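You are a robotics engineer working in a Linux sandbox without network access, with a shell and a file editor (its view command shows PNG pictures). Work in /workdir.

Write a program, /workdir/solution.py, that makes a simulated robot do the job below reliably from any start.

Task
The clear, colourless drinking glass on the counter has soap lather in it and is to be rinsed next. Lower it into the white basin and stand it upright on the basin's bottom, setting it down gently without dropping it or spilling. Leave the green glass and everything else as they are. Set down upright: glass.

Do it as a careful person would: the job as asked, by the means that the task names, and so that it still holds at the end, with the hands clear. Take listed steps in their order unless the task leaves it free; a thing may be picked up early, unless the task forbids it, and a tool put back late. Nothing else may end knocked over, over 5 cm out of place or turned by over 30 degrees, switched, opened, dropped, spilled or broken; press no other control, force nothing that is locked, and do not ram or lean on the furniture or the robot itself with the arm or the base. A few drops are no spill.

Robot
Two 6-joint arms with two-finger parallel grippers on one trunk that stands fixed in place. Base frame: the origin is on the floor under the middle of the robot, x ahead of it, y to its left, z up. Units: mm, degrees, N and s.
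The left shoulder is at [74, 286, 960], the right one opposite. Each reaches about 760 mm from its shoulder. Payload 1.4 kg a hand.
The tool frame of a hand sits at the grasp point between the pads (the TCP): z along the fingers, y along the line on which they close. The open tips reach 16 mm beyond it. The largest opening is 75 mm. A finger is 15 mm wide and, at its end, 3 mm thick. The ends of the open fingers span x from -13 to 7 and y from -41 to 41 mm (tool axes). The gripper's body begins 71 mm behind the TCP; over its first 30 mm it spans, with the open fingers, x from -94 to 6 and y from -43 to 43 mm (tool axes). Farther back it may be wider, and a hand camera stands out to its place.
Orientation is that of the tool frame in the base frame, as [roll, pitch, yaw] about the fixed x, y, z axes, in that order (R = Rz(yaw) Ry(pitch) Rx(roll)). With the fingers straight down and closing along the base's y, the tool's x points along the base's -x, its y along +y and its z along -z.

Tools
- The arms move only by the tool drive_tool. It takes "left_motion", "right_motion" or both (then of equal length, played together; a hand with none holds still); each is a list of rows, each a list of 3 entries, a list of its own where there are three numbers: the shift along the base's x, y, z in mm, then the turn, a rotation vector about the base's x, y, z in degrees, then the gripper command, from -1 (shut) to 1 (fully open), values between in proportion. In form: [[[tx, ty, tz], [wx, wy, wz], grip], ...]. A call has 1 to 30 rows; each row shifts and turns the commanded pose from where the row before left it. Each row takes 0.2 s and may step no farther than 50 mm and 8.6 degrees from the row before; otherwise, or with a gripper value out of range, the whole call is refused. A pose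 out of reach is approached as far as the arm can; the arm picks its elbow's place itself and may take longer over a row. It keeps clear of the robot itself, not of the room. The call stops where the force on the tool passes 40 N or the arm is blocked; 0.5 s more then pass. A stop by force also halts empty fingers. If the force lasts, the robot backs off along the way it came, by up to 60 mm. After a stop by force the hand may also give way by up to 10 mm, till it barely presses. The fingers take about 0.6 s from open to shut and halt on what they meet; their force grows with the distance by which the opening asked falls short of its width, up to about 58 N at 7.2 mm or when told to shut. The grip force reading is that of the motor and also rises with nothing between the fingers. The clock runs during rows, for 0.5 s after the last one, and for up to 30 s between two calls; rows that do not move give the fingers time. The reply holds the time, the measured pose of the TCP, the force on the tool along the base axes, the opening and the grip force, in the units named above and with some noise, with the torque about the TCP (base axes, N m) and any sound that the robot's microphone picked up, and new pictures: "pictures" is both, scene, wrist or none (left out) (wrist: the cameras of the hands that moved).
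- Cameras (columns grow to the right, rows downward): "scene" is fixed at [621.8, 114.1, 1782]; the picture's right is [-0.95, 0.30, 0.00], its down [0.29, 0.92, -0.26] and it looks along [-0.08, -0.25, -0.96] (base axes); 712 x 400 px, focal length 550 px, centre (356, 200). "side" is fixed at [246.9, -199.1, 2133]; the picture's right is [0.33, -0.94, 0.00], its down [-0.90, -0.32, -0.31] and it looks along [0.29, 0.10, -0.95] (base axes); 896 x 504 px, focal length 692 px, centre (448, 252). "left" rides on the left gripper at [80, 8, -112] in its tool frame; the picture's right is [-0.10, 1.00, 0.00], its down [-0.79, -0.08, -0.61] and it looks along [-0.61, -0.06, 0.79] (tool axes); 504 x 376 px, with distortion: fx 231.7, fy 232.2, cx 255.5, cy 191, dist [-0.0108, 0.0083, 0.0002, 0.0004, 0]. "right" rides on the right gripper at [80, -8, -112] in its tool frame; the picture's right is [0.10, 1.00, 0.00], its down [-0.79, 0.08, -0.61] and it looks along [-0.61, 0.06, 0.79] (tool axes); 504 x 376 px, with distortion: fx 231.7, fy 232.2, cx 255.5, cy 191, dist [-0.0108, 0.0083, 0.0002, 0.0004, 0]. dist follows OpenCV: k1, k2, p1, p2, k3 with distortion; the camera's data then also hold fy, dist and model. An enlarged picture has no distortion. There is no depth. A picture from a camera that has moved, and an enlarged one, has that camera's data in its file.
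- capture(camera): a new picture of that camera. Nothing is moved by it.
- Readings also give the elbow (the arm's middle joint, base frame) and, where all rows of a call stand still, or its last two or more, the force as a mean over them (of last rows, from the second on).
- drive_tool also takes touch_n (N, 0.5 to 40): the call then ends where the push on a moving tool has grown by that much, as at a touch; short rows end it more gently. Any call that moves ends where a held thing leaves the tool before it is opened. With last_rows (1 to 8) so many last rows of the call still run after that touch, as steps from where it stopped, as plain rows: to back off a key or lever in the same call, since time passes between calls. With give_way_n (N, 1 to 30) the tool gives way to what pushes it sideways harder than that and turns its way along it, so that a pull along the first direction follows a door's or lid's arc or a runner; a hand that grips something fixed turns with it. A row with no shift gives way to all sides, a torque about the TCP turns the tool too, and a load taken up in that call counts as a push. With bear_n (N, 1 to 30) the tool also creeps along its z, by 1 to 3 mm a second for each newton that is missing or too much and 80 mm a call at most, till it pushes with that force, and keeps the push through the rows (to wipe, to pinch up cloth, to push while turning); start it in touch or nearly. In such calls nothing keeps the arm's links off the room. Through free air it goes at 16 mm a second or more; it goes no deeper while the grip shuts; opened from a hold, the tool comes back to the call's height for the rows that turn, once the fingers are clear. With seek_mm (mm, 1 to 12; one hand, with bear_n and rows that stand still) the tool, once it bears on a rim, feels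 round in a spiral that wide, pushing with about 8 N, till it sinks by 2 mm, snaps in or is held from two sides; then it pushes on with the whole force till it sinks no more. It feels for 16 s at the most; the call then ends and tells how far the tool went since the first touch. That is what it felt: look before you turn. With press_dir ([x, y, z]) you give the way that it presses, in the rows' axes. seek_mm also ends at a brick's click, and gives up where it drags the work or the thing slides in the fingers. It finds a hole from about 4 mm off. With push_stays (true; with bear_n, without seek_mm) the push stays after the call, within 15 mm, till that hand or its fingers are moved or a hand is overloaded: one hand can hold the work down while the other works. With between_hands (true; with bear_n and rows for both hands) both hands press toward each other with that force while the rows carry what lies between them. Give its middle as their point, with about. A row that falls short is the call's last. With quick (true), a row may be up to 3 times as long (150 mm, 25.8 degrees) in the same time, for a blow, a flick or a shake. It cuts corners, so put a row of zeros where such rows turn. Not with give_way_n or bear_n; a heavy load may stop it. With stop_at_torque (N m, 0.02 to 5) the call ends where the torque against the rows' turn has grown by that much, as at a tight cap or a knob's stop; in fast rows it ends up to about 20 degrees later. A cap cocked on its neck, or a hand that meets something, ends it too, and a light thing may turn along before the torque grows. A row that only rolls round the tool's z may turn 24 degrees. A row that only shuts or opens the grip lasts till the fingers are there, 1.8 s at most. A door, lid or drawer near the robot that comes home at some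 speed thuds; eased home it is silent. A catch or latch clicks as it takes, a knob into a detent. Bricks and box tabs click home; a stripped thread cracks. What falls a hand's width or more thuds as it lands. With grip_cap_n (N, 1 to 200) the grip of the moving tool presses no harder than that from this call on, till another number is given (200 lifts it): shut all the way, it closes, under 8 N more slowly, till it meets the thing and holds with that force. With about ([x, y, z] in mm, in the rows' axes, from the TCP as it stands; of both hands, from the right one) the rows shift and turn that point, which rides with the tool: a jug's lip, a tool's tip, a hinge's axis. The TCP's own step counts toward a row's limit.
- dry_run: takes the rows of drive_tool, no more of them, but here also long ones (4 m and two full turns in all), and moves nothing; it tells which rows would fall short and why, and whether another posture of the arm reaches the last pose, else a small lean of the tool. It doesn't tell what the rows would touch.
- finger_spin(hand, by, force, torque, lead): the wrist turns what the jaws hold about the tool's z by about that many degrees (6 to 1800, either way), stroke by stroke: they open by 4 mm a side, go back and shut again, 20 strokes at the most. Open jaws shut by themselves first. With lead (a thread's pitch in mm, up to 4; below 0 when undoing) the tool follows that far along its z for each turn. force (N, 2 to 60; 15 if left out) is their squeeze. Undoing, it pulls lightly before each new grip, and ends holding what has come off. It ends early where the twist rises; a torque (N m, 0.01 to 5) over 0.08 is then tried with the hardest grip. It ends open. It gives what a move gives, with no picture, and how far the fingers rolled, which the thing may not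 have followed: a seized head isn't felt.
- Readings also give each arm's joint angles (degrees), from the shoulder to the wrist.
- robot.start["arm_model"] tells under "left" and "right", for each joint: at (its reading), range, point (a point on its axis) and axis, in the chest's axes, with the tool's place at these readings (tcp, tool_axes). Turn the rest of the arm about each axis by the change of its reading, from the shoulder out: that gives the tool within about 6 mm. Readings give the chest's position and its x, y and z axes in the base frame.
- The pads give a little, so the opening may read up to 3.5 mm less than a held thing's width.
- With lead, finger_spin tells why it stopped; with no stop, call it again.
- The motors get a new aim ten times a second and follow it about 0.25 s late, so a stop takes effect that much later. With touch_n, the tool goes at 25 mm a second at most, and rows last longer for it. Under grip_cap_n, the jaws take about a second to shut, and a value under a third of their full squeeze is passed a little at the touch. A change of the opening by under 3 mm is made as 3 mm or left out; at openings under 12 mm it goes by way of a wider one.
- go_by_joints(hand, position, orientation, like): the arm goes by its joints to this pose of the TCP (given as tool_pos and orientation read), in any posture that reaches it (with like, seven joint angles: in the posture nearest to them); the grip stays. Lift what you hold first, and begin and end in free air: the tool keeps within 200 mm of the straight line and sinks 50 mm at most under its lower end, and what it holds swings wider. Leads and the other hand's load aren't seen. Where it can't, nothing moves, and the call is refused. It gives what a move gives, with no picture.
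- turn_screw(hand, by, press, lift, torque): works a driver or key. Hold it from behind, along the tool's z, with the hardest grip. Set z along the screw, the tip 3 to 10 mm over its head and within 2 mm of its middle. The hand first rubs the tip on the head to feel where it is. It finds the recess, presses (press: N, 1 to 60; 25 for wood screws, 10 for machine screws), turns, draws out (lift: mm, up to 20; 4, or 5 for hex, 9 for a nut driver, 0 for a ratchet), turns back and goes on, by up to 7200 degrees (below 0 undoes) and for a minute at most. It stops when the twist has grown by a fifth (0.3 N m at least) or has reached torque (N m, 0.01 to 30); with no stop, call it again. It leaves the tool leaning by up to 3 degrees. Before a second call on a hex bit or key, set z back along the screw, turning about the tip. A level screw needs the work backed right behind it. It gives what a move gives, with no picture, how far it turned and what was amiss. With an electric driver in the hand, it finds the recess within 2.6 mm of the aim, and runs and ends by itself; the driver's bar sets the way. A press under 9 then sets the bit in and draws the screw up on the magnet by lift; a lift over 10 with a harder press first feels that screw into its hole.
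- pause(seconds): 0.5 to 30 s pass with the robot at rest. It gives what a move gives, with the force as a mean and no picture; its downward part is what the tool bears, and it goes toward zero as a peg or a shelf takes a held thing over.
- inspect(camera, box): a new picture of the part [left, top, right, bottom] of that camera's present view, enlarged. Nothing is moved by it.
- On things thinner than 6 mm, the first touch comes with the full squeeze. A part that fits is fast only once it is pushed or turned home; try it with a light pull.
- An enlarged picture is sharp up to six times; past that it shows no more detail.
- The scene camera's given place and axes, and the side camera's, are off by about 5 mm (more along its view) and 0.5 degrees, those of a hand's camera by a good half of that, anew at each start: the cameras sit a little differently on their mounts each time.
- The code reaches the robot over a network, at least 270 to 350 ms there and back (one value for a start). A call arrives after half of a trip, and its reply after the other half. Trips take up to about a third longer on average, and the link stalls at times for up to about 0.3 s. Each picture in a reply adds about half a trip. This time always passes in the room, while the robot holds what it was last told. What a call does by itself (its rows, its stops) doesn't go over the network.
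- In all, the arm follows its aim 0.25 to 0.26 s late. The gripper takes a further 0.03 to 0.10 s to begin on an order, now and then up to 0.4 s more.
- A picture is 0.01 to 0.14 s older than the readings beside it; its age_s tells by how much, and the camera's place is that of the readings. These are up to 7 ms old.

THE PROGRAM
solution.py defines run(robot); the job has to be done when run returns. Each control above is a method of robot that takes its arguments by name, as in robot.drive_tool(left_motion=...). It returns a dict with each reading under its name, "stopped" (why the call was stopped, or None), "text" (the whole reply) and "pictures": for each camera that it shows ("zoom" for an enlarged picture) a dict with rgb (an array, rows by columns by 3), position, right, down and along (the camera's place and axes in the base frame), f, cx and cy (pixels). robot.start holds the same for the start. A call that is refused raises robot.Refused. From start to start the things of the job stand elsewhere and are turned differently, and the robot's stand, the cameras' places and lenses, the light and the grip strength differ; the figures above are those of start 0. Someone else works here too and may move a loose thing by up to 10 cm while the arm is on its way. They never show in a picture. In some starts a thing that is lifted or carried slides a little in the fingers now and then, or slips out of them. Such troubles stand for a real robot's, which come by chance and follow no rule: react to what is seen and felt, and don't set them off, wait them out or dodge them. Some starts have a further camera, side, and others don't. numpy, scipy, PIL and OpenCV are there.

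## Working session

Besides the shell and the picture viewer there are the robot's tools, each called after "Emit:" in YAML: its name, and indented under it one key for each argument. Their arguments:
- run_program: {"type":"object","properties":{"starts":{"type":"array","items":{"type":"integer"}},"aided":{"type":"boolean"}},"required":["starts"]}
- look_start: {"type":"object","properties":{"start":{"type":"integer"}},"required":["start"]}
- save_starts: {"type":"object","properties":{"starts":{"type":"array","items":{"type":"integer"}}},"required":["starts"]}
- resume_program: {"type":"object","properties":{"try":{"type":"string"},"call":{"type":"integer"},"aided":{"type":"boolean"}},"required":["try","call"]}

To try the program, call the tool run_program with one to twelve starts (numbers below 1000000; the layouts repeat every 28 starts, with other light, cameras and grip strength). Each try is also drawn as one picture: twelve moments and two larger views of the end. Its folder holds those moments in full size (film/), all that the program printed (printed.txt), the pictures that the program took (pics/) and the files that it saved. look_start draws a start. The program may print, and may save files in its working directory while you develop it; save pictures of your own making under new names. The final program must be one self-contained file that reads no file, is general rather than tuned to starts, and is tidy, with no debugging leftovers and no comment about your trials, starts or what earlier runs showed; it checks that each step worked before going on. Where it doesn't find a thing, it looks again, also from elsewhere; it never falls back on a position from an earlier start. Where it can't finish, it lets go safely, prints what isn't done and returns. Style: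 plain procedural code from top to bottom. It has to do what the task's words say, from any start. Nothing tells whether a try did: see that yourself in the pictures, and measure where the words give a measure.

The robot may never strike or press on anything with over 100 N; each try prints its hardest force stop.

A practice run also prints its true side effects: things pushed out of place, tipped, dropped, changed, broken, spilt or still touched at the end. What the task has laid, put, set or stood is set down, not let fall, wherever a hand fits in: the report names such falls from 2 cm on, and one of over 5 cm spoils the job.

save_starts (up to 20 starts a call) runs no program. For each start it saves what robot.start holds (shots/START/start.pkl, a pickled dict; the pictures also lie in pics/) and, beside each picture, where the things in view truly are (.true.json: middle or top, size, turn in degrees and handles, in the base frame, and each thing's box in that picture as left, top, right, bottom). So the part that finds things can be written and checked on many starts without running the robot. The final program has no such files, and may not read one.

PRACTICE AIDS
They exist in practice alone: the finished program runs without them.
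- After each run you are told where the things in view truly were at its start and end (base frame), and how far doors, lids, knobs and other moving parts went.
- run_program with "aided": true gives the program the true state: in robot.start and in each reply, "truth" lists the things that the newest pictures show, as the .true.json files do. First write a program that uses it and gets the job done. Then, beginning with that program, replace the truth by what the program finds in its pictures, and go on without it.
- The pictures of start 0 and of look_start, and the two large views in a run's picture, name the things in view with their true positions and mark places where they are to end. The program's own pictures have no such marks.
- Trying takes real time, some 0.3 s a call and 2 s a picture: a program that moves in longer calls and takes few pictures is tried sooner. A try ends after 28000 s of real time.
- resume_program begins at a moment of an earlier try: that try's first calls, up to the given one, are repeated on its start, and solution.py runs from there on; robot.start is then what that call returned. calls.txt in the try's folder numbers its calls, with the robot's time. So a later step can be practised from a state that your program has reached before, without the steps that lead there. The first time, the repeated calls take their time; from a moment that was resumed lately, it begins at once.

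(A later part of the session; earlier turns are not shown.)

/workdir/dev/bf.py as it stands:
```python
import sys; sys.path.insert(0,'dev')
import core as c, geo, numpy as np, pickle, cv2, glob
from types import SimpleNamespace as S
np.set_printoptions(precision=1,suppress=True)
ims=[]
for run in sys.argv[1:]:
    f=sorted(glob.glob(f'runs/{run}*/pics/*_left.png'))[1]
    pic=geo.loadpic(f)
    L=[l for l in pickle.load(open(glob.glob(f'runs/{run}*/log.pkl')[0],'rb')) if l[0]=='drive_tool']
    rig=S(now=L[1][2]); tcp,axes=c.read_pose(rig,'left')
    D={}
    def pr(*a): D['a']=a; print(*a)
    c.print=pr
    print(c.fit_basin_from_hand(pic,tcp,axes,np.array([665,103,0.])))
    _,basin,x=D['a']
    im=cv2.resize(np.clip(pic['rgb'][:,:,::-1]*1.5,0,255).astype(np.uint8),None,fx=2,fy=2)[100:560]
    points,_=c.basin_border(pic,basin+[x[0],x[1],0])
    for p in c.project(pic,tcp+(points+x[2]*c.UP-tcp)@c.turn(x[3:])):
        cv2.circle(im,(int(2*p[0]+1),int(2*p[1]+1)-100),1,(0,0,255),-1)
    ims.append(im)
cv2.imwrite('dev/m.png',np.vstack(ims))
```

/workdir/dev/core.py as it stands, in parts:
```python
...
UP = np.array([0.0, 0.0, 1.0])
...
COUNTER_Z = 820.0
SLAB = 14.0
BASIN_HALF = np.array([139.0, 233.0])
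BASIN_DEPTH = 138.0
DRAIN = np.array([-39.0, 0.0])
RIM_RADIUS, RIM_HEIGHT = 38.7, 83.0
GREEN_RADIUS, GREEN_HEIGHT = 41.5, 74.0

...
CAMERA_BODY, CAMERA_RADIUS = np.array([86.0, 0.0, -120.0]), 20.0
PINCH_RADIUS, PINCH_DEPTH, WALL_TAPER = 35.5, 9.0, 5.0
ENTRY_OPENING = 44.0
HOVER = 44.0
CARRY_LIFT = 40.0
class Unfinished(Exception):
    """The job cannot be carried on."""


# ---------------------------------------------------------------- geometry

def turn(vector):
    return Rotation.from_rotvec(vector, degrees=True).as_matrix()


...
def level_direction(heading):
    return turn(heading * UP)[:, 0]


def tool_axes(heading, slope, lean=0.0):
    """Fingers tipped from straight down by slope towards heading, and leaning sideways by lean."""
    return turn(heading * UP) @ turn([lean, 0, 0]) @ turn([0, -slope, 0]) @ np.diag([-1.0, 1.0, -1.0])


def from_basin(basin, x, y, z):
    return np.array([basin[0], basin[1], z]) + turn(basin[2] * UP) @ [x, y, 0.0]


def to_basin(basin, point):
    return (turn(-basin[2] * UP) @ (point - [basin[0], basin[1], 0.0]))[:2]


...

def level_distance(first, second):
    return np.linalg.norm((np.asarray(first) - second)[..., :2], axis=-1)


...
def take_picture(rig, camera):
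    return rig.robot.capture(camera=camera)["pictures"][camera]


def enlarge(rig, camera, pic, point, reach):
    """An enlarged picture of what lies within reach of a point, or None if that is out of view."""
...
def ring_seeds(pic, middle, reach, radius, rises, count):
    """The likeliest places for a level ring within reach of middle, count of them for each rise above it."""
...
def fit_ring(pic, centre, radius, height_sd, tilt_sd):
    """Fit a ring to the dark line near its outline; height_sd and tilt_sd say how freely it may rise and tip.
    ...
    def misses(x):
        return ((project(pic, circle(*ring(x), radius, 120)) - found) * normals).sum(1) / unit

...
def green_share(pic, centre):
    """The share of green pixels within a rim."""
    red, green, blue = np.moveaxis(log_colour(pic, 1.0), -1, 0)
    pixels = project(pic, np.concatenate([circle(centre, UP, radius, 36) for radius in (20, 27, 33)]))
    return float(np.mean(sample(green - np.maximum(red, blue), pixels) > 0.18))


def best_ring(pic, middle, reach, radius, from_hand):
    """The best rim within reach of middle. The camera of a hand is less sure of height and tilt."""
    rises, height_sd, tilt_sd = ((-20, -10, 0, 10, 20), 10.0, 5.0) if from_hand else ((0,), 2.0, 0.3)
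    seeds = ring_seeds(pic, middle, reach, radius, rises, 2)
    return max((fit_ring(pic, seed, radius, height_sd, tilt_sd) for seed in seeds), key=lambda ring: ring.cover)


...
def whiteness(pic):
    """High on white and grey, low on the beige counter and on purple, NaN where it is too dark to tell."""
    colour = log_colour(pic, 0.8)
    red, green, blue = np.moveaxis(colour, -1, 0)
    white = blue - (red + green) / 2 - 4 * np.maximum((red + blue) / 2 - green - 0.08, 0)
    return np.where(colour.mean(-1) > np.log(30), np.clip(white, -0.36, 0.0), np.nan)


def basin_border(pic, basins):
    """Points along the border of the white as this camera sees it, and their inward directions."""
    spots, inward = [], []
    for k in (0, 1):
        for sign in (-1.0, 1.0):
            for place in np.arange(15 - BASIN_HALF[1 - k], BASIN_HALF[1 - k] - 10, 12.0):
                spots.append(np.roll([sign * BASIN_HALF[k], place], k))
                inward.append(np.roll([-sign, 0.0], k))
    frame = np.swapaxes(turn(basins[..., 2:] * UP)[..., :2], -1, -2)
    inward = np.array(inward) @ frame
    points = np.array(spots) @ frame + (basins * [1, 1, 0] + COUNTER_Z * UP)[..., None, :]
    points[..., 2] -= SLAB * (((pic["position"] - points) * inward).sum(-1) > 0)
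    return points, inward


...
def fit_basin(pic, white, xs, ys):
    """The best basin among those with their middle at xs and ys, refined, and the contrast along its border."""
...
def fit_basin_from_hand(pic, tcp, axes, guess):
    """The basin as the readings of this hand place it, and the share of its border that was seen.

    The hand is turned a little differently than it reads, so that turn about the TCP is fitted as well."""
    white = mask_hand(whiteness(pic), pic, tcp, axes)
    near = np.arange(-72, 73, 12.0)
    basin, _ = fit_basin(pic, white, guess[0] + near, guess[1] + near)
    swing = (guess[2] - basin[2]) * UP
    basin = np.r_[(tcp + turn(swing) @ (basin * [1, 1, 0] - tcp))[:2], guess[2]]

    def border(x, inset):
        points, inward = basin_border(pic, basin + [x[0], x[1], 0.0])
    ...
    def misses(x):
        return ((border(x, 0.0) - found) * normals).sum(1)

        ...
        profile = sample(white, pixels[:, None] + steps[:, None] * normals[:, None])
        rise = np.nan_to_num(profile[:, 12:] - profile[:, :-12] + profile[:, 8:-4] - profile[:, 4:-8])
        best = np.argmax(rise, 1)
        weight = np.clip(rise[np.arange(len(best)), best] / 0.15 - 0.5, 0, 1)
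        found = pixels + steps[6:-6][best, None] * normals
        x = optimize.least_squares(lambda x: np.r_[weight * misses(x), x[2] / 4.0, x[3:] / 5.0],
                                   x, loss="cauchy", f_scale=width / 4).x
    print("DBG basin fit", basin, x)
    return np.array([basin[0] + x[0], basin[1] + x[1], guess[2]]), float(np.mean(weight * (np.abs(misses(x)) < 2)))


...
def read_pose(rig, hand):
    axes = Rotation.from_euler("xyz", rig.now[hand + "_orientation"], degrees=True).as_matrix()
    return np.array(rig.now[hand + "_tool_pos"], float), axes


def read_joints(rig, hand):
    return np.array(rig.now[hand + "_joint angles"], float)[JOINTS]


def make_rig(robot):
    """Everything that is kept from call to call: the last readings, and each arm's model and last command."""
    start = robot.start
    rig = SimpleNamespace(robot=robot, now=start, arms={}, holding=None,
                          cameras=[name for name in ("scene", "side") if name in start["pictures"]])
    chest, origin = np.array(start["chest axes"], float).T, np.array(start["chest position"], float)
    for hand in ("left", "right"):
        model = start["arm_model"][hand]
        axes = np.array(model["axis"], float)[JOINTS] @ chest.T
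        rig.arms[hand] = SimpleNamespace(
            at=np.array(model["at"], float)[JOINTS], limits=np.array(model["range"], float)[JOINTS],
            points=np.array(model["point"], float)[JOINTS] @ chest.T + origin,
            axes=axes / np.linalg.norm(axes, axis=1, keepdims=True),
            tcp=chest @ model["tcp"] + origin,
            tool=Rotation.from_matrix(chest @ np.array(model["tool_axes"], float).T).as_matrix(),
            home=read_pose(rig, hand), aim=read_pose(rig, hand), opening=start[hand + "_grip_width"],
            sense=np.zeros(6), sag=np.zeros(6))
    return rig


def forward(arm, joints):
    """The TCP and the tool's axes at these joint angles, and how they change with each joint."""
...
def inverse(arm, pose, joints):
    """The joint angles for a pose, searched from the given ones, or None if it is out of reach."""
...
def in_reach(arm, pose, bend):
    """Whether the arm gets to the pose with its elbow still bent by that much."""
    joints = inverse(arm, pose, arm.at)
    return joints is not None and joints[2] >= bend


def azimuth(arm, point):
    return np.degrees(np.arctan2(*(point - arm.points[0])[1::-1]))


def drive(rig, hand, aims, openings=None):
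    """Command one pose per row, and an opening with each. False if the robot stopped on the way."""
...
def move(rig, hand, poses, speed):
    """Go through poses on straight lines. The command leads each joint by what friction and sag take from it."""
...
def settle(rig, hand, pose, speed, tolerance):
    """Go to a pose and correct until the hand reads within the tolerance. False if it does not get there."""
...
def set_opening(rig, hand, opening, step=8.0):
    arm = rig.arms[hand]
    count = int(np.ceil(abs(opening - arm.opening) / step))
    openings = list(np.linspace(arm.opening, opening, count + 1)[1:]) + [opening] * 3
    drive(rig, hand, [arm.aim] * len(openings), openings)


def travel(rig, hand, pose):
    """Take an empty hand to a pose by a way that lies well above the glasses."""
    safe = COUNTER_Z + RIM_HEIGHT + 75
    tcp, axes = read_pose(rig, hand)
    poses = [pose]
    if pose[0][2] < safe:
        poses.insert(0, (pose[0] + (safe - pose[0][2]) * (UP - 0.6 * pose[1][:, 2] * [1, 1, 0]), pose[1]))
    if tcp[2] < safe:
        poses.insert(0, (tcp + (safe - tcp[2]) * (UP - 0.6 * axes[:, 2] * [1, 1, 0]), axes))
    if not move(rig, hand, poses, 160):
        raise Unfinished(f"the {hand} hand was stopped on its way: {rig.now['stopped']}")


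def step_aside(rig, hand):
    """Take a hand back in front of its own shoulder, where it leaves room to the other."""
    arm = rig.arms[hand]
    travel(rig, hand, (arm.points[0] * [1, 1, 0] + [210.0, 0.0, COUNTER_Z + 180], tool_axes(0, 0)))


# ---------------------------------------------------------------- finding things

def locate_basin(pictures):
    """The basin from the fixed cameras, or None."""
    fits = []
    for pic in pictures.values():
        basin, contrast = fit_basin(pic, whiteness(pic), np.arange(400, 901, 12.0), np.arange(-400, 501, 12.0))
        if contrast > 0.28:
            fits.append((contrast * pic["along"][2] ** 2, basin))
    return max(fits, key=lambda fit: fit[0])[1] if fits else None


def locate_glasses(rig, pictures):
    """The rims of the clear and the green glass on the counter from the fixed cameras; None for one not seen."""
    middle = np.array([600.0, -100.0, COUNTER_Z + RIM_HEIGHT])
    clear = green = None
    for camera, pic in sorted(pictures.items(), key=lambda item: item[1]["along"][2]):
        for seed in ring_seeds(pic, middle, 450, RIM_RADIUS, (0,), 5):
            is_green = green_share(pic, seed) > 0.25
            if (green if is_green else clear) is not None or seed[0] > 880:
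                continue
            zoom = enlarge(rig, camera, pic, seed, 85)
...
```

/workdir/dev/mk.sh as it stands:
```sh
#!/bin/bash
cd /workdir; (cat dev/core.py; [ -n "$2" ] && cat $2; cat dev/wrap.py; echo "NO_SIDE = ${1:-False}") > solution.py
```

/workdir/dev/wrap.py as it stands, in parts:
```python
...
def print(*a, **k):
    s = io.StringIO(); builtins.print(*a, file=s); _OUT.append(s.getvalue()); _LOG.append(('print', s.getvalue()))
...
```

```bash
cd /workdir && cp dev/core.py dev/core_v1.py && python3 - <<'EOF'
s=open('dev/core.py').read()

s=s.replace('''SLAB = 14.0
BASIN_HALF = np.array([139.0, 233.0])
BASIN_DEPTH = 138.0
DRAIN = np.array([-39.0, 0.0])
''','''BASIN_HALF = np.array([139.0, 233.0])
BASIN_DEPTH = 140.0
SEAM_DEPTHS = ((12.0, 13.0), (8.0, 18.0))  # where the white begins under the near, far, right and left edge
FRONT_LANE = -205.0  # the middle of the counter's strip in front of the basin
''')
s=s.replace('''    """The job cannot be carried on."""
''','''    """The job cannot be carried on."""


class Setback(Exception):
    """A step went wrong, but a new look and a new try may mend it."""
''')
s=s.replace('''    spots, inward = [], []
    for k in (0, 1):
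        for sign in (-1.0, 1.0):
            for place in np.arange(15 - BASIN_HALF[1 - k], BASIN_HALF[1 - k] - 10, 12.0):
                spots.append(np.roll([sign * BASIN_HALF[k], place], k))
                inward.append(np.roll([-sign, 0.0], k))
''','''    spots, inward, depths = [], [], []
    for k in (0, 1):
        for sign, depth in zip((-1.0, 1.0), SEAM_DEPTHS[k]):
            for place in np.arange(15 - BASIN_HALF[1 - k], BASIN_HALF[1 - k] - 10, 12.0):
                spots.append(np.roll([sign * BASIN_HALF[k], place], k))
                inward.append(np.roll([-sign, 0.0], k))
                depths.append(depth)
''')
s=s.replace("points[..., 2] -= SLAB * (((pic","points[..., 2] -= depths * (((pic")
s=s.replace('''    """The basin as the readings of this hand place it, and the share of its border that was seen.

    The hand is turned a little differently than it reads, so that turn about the TCP is fitted as well."""''','''    """The basin as this hand's readings place it, the hand's yaw beyond its reading, and the share of border seen."""''')
s=s.replace('''    return np.array([basin[0] + x[0], basin[1] + x[1], guess[2]]), float(np.mean(weight * (np.abs(misses(x)) < 2)))''',
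'''    return basin + [x[0], x[1], 0.0], x[5], float(np.mean(weight * (np.abs(misses(x)) < 2)))''')
s=s.replace('''def best_ring(pic, middle, reach, radius, from_hand):
    """The best rim within reach of middle. The camera of a hand is less sure of height and tilt."""
    rises, height_sd, tilt_sd = ((-20, -10, 0, 10, 20), 10.0, 5.0) if from_hand else ((0,), 2.0, 0.3)
    seeds = ring_seeds(pic, middle, reach, radius, rises, 2)
    return max((fit_ring(pic, seed, radius, height_sd, tilt_sd) for seed in seeds), key=lambda ring: ring.cover)
''','''def clear_rim(pic, middle, reach, level):
    """The rim of the clear glass within reach of middle, or None. Unless level, its height and tilt are free."""
    rises, height_sd, tilt_sd = ((0,), 2.0, 0.3) if level else ((-20, -10, 0, 10, 20), 10.0, 5.0)
    seeds = ring_seeds(pic, middle, reach, RIM_RADIUS, rises, 3)
    rings = [fit_ring(pic, seed, RIM_RADIUS, height_sd, tilt_sd) for seed in seeds]
    print("DBG rings", [(round(r.cover, 2), r.centre, np.degrees(r.axis[:2]), round(green_share(pic, r.centre), 2)) for r in sorted(rings, key=lambda r: -r.cover)[:1]], np.array(sorted(100 * r.cover for r in rings)[::-1][:8]).astype(int))
    rings = [ring for ring in rings if ring.cover > 0.6 and abs(ring.centre[2] - middle[2]) < 30
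             and tilt(ring.axis) < 22 and green_share(pic, ring.centre) < 0.25]
    return max(rings, key=lambda ring: ring.cover, default=None)


def green_rim(pic, middle, reach):
    """The middle of the green glass's rim within reach of middle, or None."""
    seeds = ring_seeds(pic, middle, reach, GREEN_RADIUS, (0,), 2)
    ring = max((fit_ring(pic, seed, GREEN_RADIUS, 2.0, 0.3) for seed in seeds), key=lambda ring: ring.cover)
    print("DBG green", ring.centre, ring.cover)
    return ring.centre if ring.cover > 0.4 else None
''')
s=s.replace('''def level_distance(first, second):''','''def over_basin(basin, point):
    return bool(np.all(np.abs(to_basin(basin, point)) < BASIN_HALF))


def tilt(axis):
    return np.degrees(np.arccos(np.clip(axis[2], -1, 1)))


def level_distance(first, second):''')
s=s.replace("arms={}, holding=None,","arms={}, hold=None,")
s=s.replace("home=read_pose(rig, hand), aim=","aim=")
head=s[:s.index("def travel(rig")]
tail='''def travel(rig, hand, pose):
    """Take an empty hand to a pose by a way that lies well above the glasses."""
    safe = COUNTER_Z + RIM_HEIGHT + 75
    tcp, axes = read_pose(rig, hand)
    poses = [pose]
    if pose[0][2] < safe:
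        poses.insert(0, (pose[0] + (safe - pose[0][2]) * (UP - 0.6 * pose[1][:, 2] * [1, 1, 0]), pose[1]))
    if tcp[2] < safe:
        poses.insert(0, (tcp + (safe - tcp[2]) * (UP - 0.6 * axes[:, 2] * [1, 1, 0]), axes))
    if not move(rig, hand, poses, 160):
        raise Setback(f"the {hand} hand was stopped on its way: {rig.now['stopped']}")


def step_aside(rig, hand):
    """Take a hand back in front of its own shoulder, where it leaves room to the other and to the cameras."""
    place = rig.arms[hand].points[0] * [1, 1, 0] + [210.0, 0.0, COUNTER_Z + 180]
    if np.linalg.norm(read_pose(rig, hand)[0] - place) > 30:
        travel(rig, hand, (place, tool_axes(0, 0)))


def look_pose(arm, rim, heading, slope):
    """A pose from which the hand's camera looks down on the rim from some way off, or None."""
    for back in range(40, 200, 15):
        pose = rim - back * level_direction(heading) + 90 * UP, tool_axes(heading, slope)
        if in_reach(arm, pose, 33):
            return pose
    return None


# ---------------------------------------------------------------- finding things

def fixed_pictures(rig, fresh):
    """Pictures of the fixed cameras, the steepest view first; fresh ones are taken with the hands aside."""
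    if fresh:
        for hand in rig.arms:
            step_aside(rig, hand)
    pictures = [(name, take_picture(rig, name) if fresh else rig.robot.start["pictures"][name]) for name in rig.cameras]
    return sorted(pictures, key=lambda item: item[1]["along"][2])


def locate_basin(pictures):
    """The basin from the fixed cameras, or None."""
    fits = []
    for _, pic in pictures:
        basin, contrast = fit_basin(pic, whiteness(pic), np.arange(400, 901, 12.0), np.arange(-400, 501, 12.0))
        if contrast > 0.28:
            fits.append((contrast * pic["along"][2] ** 2, basin))
    return max(fits, key=lambda fit: fit[0])[1] if fits else None


def measure_basin(rig, guess):
    """Look down on the basin with the left hand, which is to work in it. Gives it and that hand's yaw, or None."""
    set_opening(rig, "left", 0.0, 25.0)
    for back in range(60, 300, 15):
        pose = from_basin(guess, -BASIN_HALF[0] - back, 0, COUNTER_Z + 180), tool_axes(guess[2], 20)
        if in_reach(rig.arms["left"], pose, 55):
            travel(rig, "left", pose)
            basin, yaw, share = fit_basin_from_hand(take_picture(rig, "left"), *read_pose(rig, "left"), guess)
            print("DBG basin", guess, basin, yaw, share)
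            return (basin, yaw) if share > 0.45 else None
    return None


def find_basin(rig):
    """The basin and the left hand's yaw beyond its reading. Unseen by the fixed cameras, it is sought by that hand."""
    guess = locate_basin(fixed_pictures(rig, False))
    found = None if guess is None else measure_basin(rig, guess)
    if found is None:
        guess = locate_basin(fixed_pictures(rig, True))
        if guess is not None:
            found = measure_basin(rig, guess) or (guess, 0.0)
    for y in (0.0, 130.0, 260.0):
        found = found or measure_basin(rig, np.array([680.0, y, 0.0]))
    if found is None:
        raise Unfinished("the basin was not found")
    return found


def locate_glasses(rig, basin, pictures):
    """The rims of the clear and the green glass on the counter from the fixed cameras; None for one not seen."""
    middle = np.array([basin[0] - 60, -100.0, COUNTER_Z + RIM_HEIGHT])
    clear = green = None
    for camera, pic in pictures:
        for seed in ring_seeds(pic, middle, 450, RIM_RADIUS, (0,), 5):
            is_green = green_share(pic, seed) > 0.25
            on_counter = -290 < to_basin(basin, seed)[0] < 215 and not over_basin(basin, seed)
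            zoom = enlarge(rig, camera, pic, seed, 85) if on_counter and (green if is_green else clear) is None else None
            if zoom is not None and is_green:
                green = green_rim(zoom, seed + (GREEN_HEIGHT - RIM_HEIGHT) * UP, 35)
            elif zoom is not None:
                ring = clear_rim(zoom, seed, 15, True)
                clear = None if ring is None else ring.centre
    return clear, green


def see_glass(rig, hand, rim, reach):
    """The clear glass on the counter near rim in a new picture of this hand, or None.

    The glass stands upright, so the tilt of its rim tells how the hand is turned beyond its reading."""
    pic = take_picture(rig, hand)
    ring = clear_rim(pic, rim, reach, False)
    if ring is None or tilt(ring.axis) > 13:
        return None
    tcp, axes = read_pose(rig, hand)
    error = turn(np.degrees(np.cross(ring.axis, UP)))
    print("DBG see", hand, "want", rim, "got", tcp + error @ (ring.centre - tcp))
    return SimpleNamespace(rim=tcp + error @ (ring.centre - tcp), bias=axes.T @ error @ axes, pic=pic)


def search_by_hand(rig, basin):
    """Look over the counter round the basin with the hands' cameras. Gives the rim of the clear glass, or None."""
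    for hand, x, y in (("right", 10, -460), ("right", 10, -310), ("right", -150, -460), ("right", -150, -310),
                       ("right", FRONT_LANE, -130), ("left", FRONT_LANE, 50), ("left", -100, 320)):
        spot = from_basin(basin, x, y, COUNTER_Z + RIM_HEIGHT)
        pose = look_pose(rig.arms[hand], spot + 20 * UP, azimuth(rig.arms[hand], spot), 35)
        if pose is not None:
            step_aside(rig, "left" if hand == "right" else "right")
            travel(rig, hand, pose)
            seen = see_glass(rig, hand, spot, 110)
            if seen is not None:
                return seen.rim
    return None


def stands_in_basin(rig, basin):
    """Whether a fixed camera shows the glass standing in the basin."""
    middle = from_basin(basin, 0, 0, COUNTER_Z - BASIN_DEPTH + RIM_HEIGHT)
    for camera, pic in fixed_pictures(rig, True):
        zoom = enlarge(rig, camera, pic, middle, 170)
        ring = None if zoom is None else clear_rim(zoom, middle, 110, False)
        if ring is not None and tilt(ring.axis) < 13:
            return True
    return False


# ---------------------------------------------------------------- planning

def pinch_pose(rim, pinch):
    """The pose of a hand that pinches the wall on its left (side 1) or right (side -1)."""
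    ahead, left = level_direction(pinch.heading), level_direction(pinch.heading + 90)
    tcp = rim + pinch.side * PINCH_RADIUS * left + 2.0 * ahead - PINCH_DEPTH * UP
    return tcp, tool_axes(pinch.heading, pinch.slope, -pinch.side * WALL_TAPER)


def raised(pose, height):
    return pose[0] + height * UP, pose[1]


def plan_basin(rig, basin, yaw):
    """The place beside the drain, and the left hand's pinch there, that leave most room to camera and elbow."""
    arm, plans = rig.arms["left"], []
    for x, y in ((10, 55), (0, 62), (-10, 68)):
        rim = from_basin(basin, x, y, COUNTER_Z - BASIN_DEPTH + RIM_HEIGHT)
        for slope in range(42, 64, 3):
            for heading in range(-81, -41, 3):
                pinch = SimpleNamespace(heading=heading + basin[2], slope=slope, side=-1)
                tcp, axes = pinch_pose(rim, pinch)
                camera = to_basin(basin, tcp + turn(yaw * UP) @ axes @ CAMERA_BODY)
                room = np.min(BASIN_HALF - [0, 15] - np.abs(camera)) - CAMERA_RADIUS
                joints = inverse(arm, (tcp, axes), arm.at) if room > 15 else None
                if joints is not None and joints[2] > 30:
                    plans.append((min(room, 1.5 * (joints[2] - 17), 40) - 0.8 * slope, rim, pinch, room, joints))
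    if not plans:
        raise Unfinished("the left hand cannot reach the basin's bottom")
    print("DBG plan", max(plans, key=lambda plan: plan[0]))
    return max(plans, key=lambda plan: plan[0])[1:3]


def room_beside_green(pose, side, green):
    """How far the outer finger, the camera and the gripper's body stay from the green glass."""
    if green is None:
        return np.inf
    parts = [[0, side * 26, 16], [7, side * 34, -20], [7, side * 50, -55], CAMERA_BODY + [CAMERA_RADIUS, 0, 0]]
    points = pose[0] + np.array(parts) @ pose[1].T
    return np.min(np.hypot(np.maximum(level_distance(points, green) - GREEN_RADIUS - 2, 0),
                           np.maximum(points[:, 2] - green[2], 0)))


def plan_pinch(rig, hand, rim, green, heading, slopes, sides):
    """The pinch nearest to the wanted heading that is in easy reach and clear of the green glass, or None."""
    arm = rig.arms[hand]
    options = [(abs(swing) + 2 * k + 40 * j, SimpleNamespace(heading=heading + swing, slope=slope, side=side))
               for swing in range(-45, 46, 15) for k, slope in enumerate(slopes) for j, side in enumerate(sides)]
    for room, bend in ((18, 40), (8, 30)):
        for _, pinch in sorted(options, key=lambda option: option[0]):
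            pose = pinch_pose(rim, pinch)
            if (room_beside_green(pose, pinch.side, green) > room and in_reach(arm, pose, bend)
                    and in_reach(arm, raised(pose, HOVER), bend - 5)):
                return pinch
    return None


def plan_route(start, goal, green, basin):
    """Corners of a way over the counter, round the green glass and the basin's corner, and the lift it needs."""
    x0, y0 = to_basin(basin, start)
    corner = from_basin(basin, FRONT_LANE, max(y0, -BASIN_HALF[1] - 10), start[2])
    for x in np.arange(max(x0, FRONT_LANE), FRONT_LANE - 1, -20.0):
        route = [from_basin(basin, x, y0, start[2]), corner, goal]
        line = np.concatenate([np.linspace(a, b, 30) for a, b in zip([start] + route, route)])
        if green is None or level_distance(line, green).min() > min(115, level_distance(start, green) - 1):
            return route, CARRY_LIFT
    return [corner, goal], GREEN_HEIGHT + 25


# ---------------------------------------------------------------- handling the glass

def has_glass(rig, hand):
    return 1.0 < rig.now[hand + "_grip_width"] < 16


def close_in(rig, hand, rim, pinch):
    """Bring the open hand over the rim, guided by its camera. Gives the glass as that camera sees it."""
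    look = look_pose(rig.arms[hand], rim, pinch.heading, pinch.slope - 7)
    if look is None:
        raise Unfinished("the glass stands out of reach")
    set_opening(rig, hand, ENTRY_OPENING, 25.0)
    for last_try in (False, True):
        travel(rig, hand, look)
        seen = see_glass(rig, hand, rim, 60)
        if seen is None or level_distance(seen.rim, rim) > 35:
            raise Setback("the glass is not where it was")
        tcp, axes = pinch_pose(seen.rim, pinch)
        settle(rig, hand, raised((tcp, axes @ seen.bias.T), HOVER), 80, 6.0)
        near = see_glass(rig, hand, seen.rim, 25)
        if near is not None and np.linalg.norm(near.rim - seen.rim) < 12:
            seen.rim = (seen.rim + near.rim) / 2
            break
    return seen


def take_glass(rig, hand, rim, pinch):
    """Pinch the wall of the glass."""
    seen = close_in(rig, hand, rim, pinch)
    tcp, axes = pinch_pose(seen.rim, pinch)
    pose = tcp, axes @ seen.bias.T
    settle(rig, hand, raised(pose, 28), 40, 6.0)
    if settle(rig, hand, pose, 30, 3.5):
        set_opening(rig, hand, 0.0)
        if has_glass(rig, hand):
            rig.hold = SimpleNamespace(hand=hand, pinch=pinch, rim=seen.rim, bias=seen.bias, sag=rig.arms[hand].sag,
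                                       trail=[(read_pose(rig, hand)[0], pose[1])], width=rig.now[hand + "_grip_width"])
            return rig.hold
    let_go(rig, hand)
    raise Setback("the fingers missed the wall of the glass")


def held_pose(hold, rim, heading):
    """The pose that holds the glass upright with its rim at the given place."""
    spin = turn((heading - hold.pinch.heading) * UP)
    tcp, axes = hold.trail[0]
    return rim + spin @ (tcp - hold.rim), spin @ axes


def check_hold(rig):
    hand = rig.hold.hand
    if not has_glass(rig, hand):
        rig.hold = None
        raise Setback("the glass slipped out of the fingers")
    if rig.now["stopped"]:
        raise Setback(f"the {hand} hand was stopped with the glass: {rig.now['stopped']}")


def carry(rig, pose, speed, tolerance=None):
    """Take the held glass to a pose, as closely as the tolerance asks, and check that it is still held."""
    if tolerance is None:
        move(rig, rig.hold.hand, [pose], speed)
    else:
        settle(rig, rig.hold.hand, pose, speed, tolerance)
    check_hold(rig)
    rig.hold.trail.append(pose)


def lower_to_rest(rig, pose):
    """Lower the glass in small steps until the hand follows no more. Gives how far above pose that is, or None.

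    The joints' friction can halt the hand for a few steps too, so a halt that comes early has to last longer."""
    hand = rig.hold.hand
    arm = rig.arms[hand]
    heights = [read_pose(rig, hand)[0][2] - pose[0][2]]
    while len(heights) < 30 and heights[-1] > -30:
        drive(rig, hand, [raised(arm.aim, -2.5), raised(arm.aim, -5.0), raised(arm.aim, -5.0)])
        check_hold(rig)
        heights.append(read_pose(rig, hand)[0][2] - pose[0][2])
        steps = 4 if heights[-1] < 7 else 7
        if len(heights) > steps and heights[-1 - steps] - heights[-1] < steps:
            return heights[-1]
    return None


def let_go(rig, hand):
    """Take the push off the hand, open it gently and draw it up out of the glass."""
    arm = rig.arms[hand]
    pose = read_pose(rig, hand)
    arm.sense = np.zeros(6)
    drive(rig, hand, [forward(arm, read_joints(rig, hand) + arm.sag)[:2]] * 2)
    set_opening(rig, hand, ENTRY_OPENING, 5.0)
    rig.hold = None
    move(rig, hand, [raised(pose, HOVER + 10)], 40)


def set_down(rig, pose):
    """Stand the held glass on what lies under it at about the given pose, and let go once it rests."""
    hold = rig.hold
    carry(rig, raised(pose, 44), 70, 6.0)
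    carry(rig, raised(pose, 18), 35)
    height = lower_to_rest(rig, pose)
    print("DBG rest", height)
    if height is None or height > 18:
        raise Setback("the glass did not come to rest where it should")
    rig.arms[hold.hand].sag = hold.sag
    let_go(rig, hold.hand)


def put_back(rig):
    """Take a glass that is still held back the way it came, and stand it where it was taken."""
    start, *trail = rig.hold.trail
    for pose in trail[::-1]:
        carry(rig, pose, 70)
    set_down(rig, start)


def carry_to_front(rig, basin, green, y, heading):
    """Lift the glass and take it over the counter to the strip in front of the basin. Gives its place there."""
    hold = rig.hold
    place = from_basin(basin, FRONT_LANE, y, hold.rim[2])
    route, lift = plan_route(hold.rim, place, green, basin)
    print("DBG route", route, lift)
    carry(rig, held_pose(hold, hold.rim + lift * UP, hold.pinch.heading), 50, 8.0)
    for before, point in zip([hold.rim] + route, route):
        if level_distance(before, point) > 15:
            carry(rig, held_pose(hold, point + lift * UP, heading(point)), 100)
    return place


def relay(rig, basin, rim, green, goal):
    """Stand the glass with the right hand in front of the basin. Gives where it was left."""
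    arm = rig.arms["right"]
    pinch = plan_pinch(rig, "right", rim, green, azimuth(arm, rim), range(42, 67, 3), (1, -1))
    print("DBG pinch", pinch)
    if pinch is None:
        raise Unfinished("no hand can take hold of the glass where it stands")
    step_aside(rig, "left")
    hold = take_glass(rig, "right", rim, pinch)
    place = carry_to_front(rig, basin, green, to_basin(basin, goal)[1], lambda point: azimuth(arm, point))
    set_down(rig, held_pose(hold, place, azimuth(arm, place)))
    return place


def put_in_basin(rig, basin, rim, green, pinch, goal, heading):
    """Stand the glass with the left hand on the basin's bottom. True if that hand's camera then shows it upright."""
    step_aside(rig, "right")
    hold = take_glass(rig, "left", rim, pinch)
    x, y = to_basin(basin, goal)
    goal = from_basin(basin, x, y, hold.rim[2] - BASIN_DEPTH)
    carry_to_front(rig, basin, green, y, lambda point: pinch.heading)
    carry(rig, held_pose(hold, from_basin(basin, 70 - BASIN_HALF[0], y, hold.rim[2] + 25), heading), 100)
    carry(rig, held_pose(hold, from_basin(basin, x, y, hold.rim[2] - 25), heading), 100)
    pose = held_pose(hold, goal, heading)
    set_down(rig, pose)
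    move(rig, "left", [raised(pose, 75)], 60)
    ring = clear_rim(take_picture(rig, "left"), goal, 40, False)
    axes = read_pose(rig, "left")[1]
    print("DBG final", None if ring is None else tilt(axes @ hold.bias @ axes.T @ ring.axis))
    move(rig, "left", [raised(pose, 125)], 80)
    return ring is not None and tilt(axes @ hold.bias @ axes.T @ ring.axis) < 13


# ---------------------------------------------------------------- the job

def do_job(rig):
    basin, yaw = find_basin(rig)
    goal, final = plan_basin(rig, basin, yaw)
    rim, green = locate_glasses(rig, basin, fixed_pictures(rig, False))
    for _ in range(10):
        if rim is None:
            rim, green = locate_glasses(rig, basin, fixed_pictures(rig, True))
        if rim is None and stands_in_basin(rig, basin):
            return
        if rim is None:
            rim = search_by_hand(rig, basin)
        if rim is None:
            raise Unfinished("the clear glass is not seen standing on the counter or in the basin")
        try:
            pinch = plan_pinch(rig, "left", rim, green, final.heading + 15, [final.slope], [final.side])
            print("DBG left pinch", pinch)
            if pinch is None:
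                rim = relay(rig, basin, rim, green, goal)
            elif put_in_basin(rig, basin, rim, green, pinch, goal, final.heading):
                return
            else:
                rim = None
        except Setback as setback:
            print(f"Looking again: {setback}.")
            if rig.hold is not None:
                put_back(rig)
            rim = None
    raise Unfinished("too many tries went wrong")


def run(robot):
    rig = make_rig(robot)
    try:
        do_job(rig)
        print("The clear glass stands upright in the basin.")
    except (Unfinished, Setback, robot.Refused) as trouble:
        print(f"Not done: the clear glass does not stand in the basin, because {trouble}.")
    try:
        if rig.hold is not None:
            put_back(rig)
        for hand in rig.arms:
            step_aside(rig, hand)
    except (Unfinished, Setback, robot.Refused) as trouble:
        print(f"Not done: the hands are not clear, because {trouble}.")
'''
open('dev/core.py','w').write(head+tail)
EOF
sed -i 's/_, basin, x=/_,basin,x=/' dev/bf.py; python3 dev/bf.py 009 010; dev/mk.sh
```

```text
DBG basin fit [667.9  99.8   0. ] [ -7.9 -13.    0.6  -2.1   2.1   4. ]
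(array([660. ,  86.8,   0. ]), np.float64(4.02611770174376), 0.7030109763145447)
DBG basin fit [674.1  91.3   0. ] [-13.9   0.8   3.6  -1.    2.8  -0.3]
(array([660.2,  92.2,   0. ]), np.float64(-0.30771675851700075), 0.6934893131256104)
```

Emit:
run_program:
  starts: [15,18,2,1]
  aided: true

```text
start 15: the program ran to its end; ended at 140 s after 61 calls; force stops 0; side effects: none; picture: runs/011_start15/film.png
truly, at the start (base frame, mm): glass middle [695.0, -380.0, 862.0], turned -160.0 degrees; basin middle [717.0, 103.0, 719.0], turned -90.0 degrees; microfibre cloth middle [584.0, -227.0, 827.0], its own corners [[517.0, -148.0, 821.0], [515.0, -161.0, 823.0], [511.0, -159.0, 827.0], [522.0, -151.0, 831.0]], 27% lying open; notice card middle [527.0, -420.0, 820.0], turned -90.0 degrees
truly, at the end (base frame, mm): glass middle [732.0, 145.0, 720.0], turned -119.0 degrees; basin middle [717.0, 103.0, 719.0], turned -90.0 degrees; notice card middle [527.0, -420.0, 820.0], turned -90.0 degrees; microfibre cloth middle [584.0, -227.0, 827.0], its own corners [[517.0, -148.0, 821.0], [515.0, -161.0, 823.0], [511.0, -159.0, 827.0], [522.0, -151.0, 831.0]], 27% lying open
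truly, parts that move: drain stopper turns from 0 (shut) to 90 (open) degrees: 90 at the start, 90 to 90 on the way, 90 at the end; socket lid turns from 0 (shut) to 100 (open) degrees: -0 at the start, -0 to -0 on the way, -0 at the end; foam soap pump slides from 0 (shut) to 15 (open) mm: -0 at the start, -0 to -0 on the way, -0 at the end; tap lever turns from 0 (shut) to 25 (open) degrees: -0 at the start, -0 to -0 on the way, -0 at the end; temperature lever turns from -45 (shut) to 45 (open) degrees: -3 at the start, -3 to -3 on the way, -3 at the end
The clear glass stands upright in the basin.

start 18: the program ran to its end; ended at 143 s after 64 calls; force stops 0; side effects: none; picture: runs/011_start18/film.png
truly, at the start (base frame, mm): glass middle [721.0, -340.0, 862.0], turned -149.0 degrees; basin middle [717.0, 103.0, 719.0], turned -90.0 degrees; microfibre cloth middle [584.0, -227.0, 827.0], its own corners [[517.0, -148.0, 821.0], [515.0, -161.0, 823.0], [511.0, -159.0, 827.0], [522.0, -151.0, 831.0]], 27% lying open; notice card middle [527.0, -420.0, 820.0], turned -90.0 degrees
truly, at the end (base frame, mm): glass middle [723.0, 166.0, 720.0], turned -105.0 degrees; basin middle [717.0, 103.0, 719.0], turned -90.0 degrees; notice card middle [527.0, -420.0, 820.0], turned -90.0 degrees; microfibre cloth middle [584.0, -227.0, 827.0], its own corners [[517.0, -148.0, 821.0], [515.0, -161.0, 823.0], [511.0, -159.0, 827.0], [522.0, -151.0, 831.0]], 27% lying open
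truly, parts that move: drain stopper turns from 0 (shut) to 90 (open) degrees: 90 at the start, 90 to 90 on the way, 90 at the end; socket lid turns from 0 (shut) to 100 (open) degrees: -0 at the start, -0 to -0 on the way, -0 at the end; foam soap pump slides from 0 (shut) to 15 (open) mm: -0 at the start, -0 to -0 on the way, -0 at the end; tap lever turns from 0 (shut) to 25 (open) degrees: -0 at the start, -0 to -0 on the way, -0 at the end; temperature lever turns from -45 (shut) to 45 (open) degrees: -3 at the start, -3 to -3 on the way, -3 at the end
The clear glass stands upright in the basin.

start 2: the program ran to its end; ended at 128 s after 57 calls; force stops 0; side effects: none; picture: runs/011_start2/film.png
truly, at the start (base frame, mm): glass middle [581.0, -448.0, 862.0], turned -79.0 degrees; basin middle [667.0, 53.0, 719.0], turned -90.0 degrees; microfibre cloth middle [534.0, -277.0, 827.0], its own corners [[467.0, -198.0, 821.0], [465.0, -211.0, 823.0], [461.0, -209.0, 827.0], [472.0, -201.0, 831.0]], 27% lying open; notice card middle [477.0, -470.0, 820.0], turned -90.0 degrees; glass middle [686.0, -241.0, 857.0], turned -80.0 degrees
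truly, at the end (base frame, mm): glass middle [487.0, 81.0, 862.0], turned -26.0 degrees; basin middle [667.0, 53.0, 719.0], turned -90.0 degrees; microfibre cloth middle [534.0, -277.0, 827.0], its own corners [[467.0, -198.0, 821.0], [465.0, -211.0, 823.0], [461.0, -209.0, 827.0], [472.0, -201.0, 831.0]], 27% lying open; notice card middle [477.0, -470.0, 820.0], turned -90.0 degrees; glass middle [686.0, -241.0, 857.0], turned -80.0 degrees
truly, parts that move: tap lever turns from 0 (shut) to 25 (open) degrees: -0 at the start, -0 to -0 on the way, -0 at the end; temperature lever turns from -45 (shut) to 45 (open) degrees: -3 at the start, -3 to -3 on the way, -3 at the end; socket lid turns from 0 (shut) to 100 (open) degrees: -0 at the start, -0 to -0 on the way, -0 at the end; foam soap pump slides from 0 (shut) to 15 (open) mm: -0 at the start, -0 to -0 on the way, -0 at the end; drain stopper turns from 0 (shut) to 90 (open) degrees: 90 at the start, 90 to 90 on the way, 90 at the end
Not done: the clear glass does not stand in the basin, because the left hand cannot reach [647.  86. 863.].

start 1: the program ran to its end; ended at 30 s after 10 calls; force stops 0; side effects: none; picture: runs/011_start1/film.png
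truly, at the start (base frame, mm): glass middle [670.0, -399.0, 862.0], turned -117.0 degrees; basin middle [667.0, 103.0, 719.0], turned -90.0 degrees; microfibre cloth middle [534.0, -227.0, 827.0], its own corners [[467.0, -148.0, 821.0], [465.0, -161.0, 823.0], [461.0, -159.0, 827.0], [472.0, -151.0, 831.0]], 27% lying open; notice card middle [477.0, -420.0, 820.0], turned -90.0 degrees; glass middle [686.0, -170.0, 857.0], turned -80.0 degrees
truly, at the end (base frame, mm): glass middle [670.0, -399.0, 862.0], turned -117.0 degrees; basin middle [667.0, 103.0, 719.0], turned -90.0 degrees; notice card middle [477.0, -420.0, 820.0], turned -90.0 degrees; microfibre cloth middle [534.0, -227.0, 827.0], its own corners [[467.0, -148.0, 821.0], [465.0, -161.0, 823.0], [461.0, -159.0, 827.0], [472.0, -151.0, 831.0]], 27% lying open
truly, parts that move: drain stopper turns from 0 (shut) to 90 (open) degrees: 90 at the start, 90 to 90 on the way, 90 at the end; tap lever turns from 0 (shut) to 25 (open) degrees: -0 at the start, -0 to -0 on the way, -0 at the end; temperature lever turns from -45 (shut) to 45 (open) degrees: -3 at the start, -3 to -3 on the way, -3 at the end; socket lid turns from 0 (shut) to 100 (open) degrees: -0 at the start, -0 to -0 on the way, -0 at the end; foam soap pump slides from 0 (shut) to 15 (open) mm: -0 at the start, -0 to -0 on the way, -0 at the end
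Not done: the clear glass does not stand in the basin, because the right hand cannot reach [ 685. -361.  915.].
```

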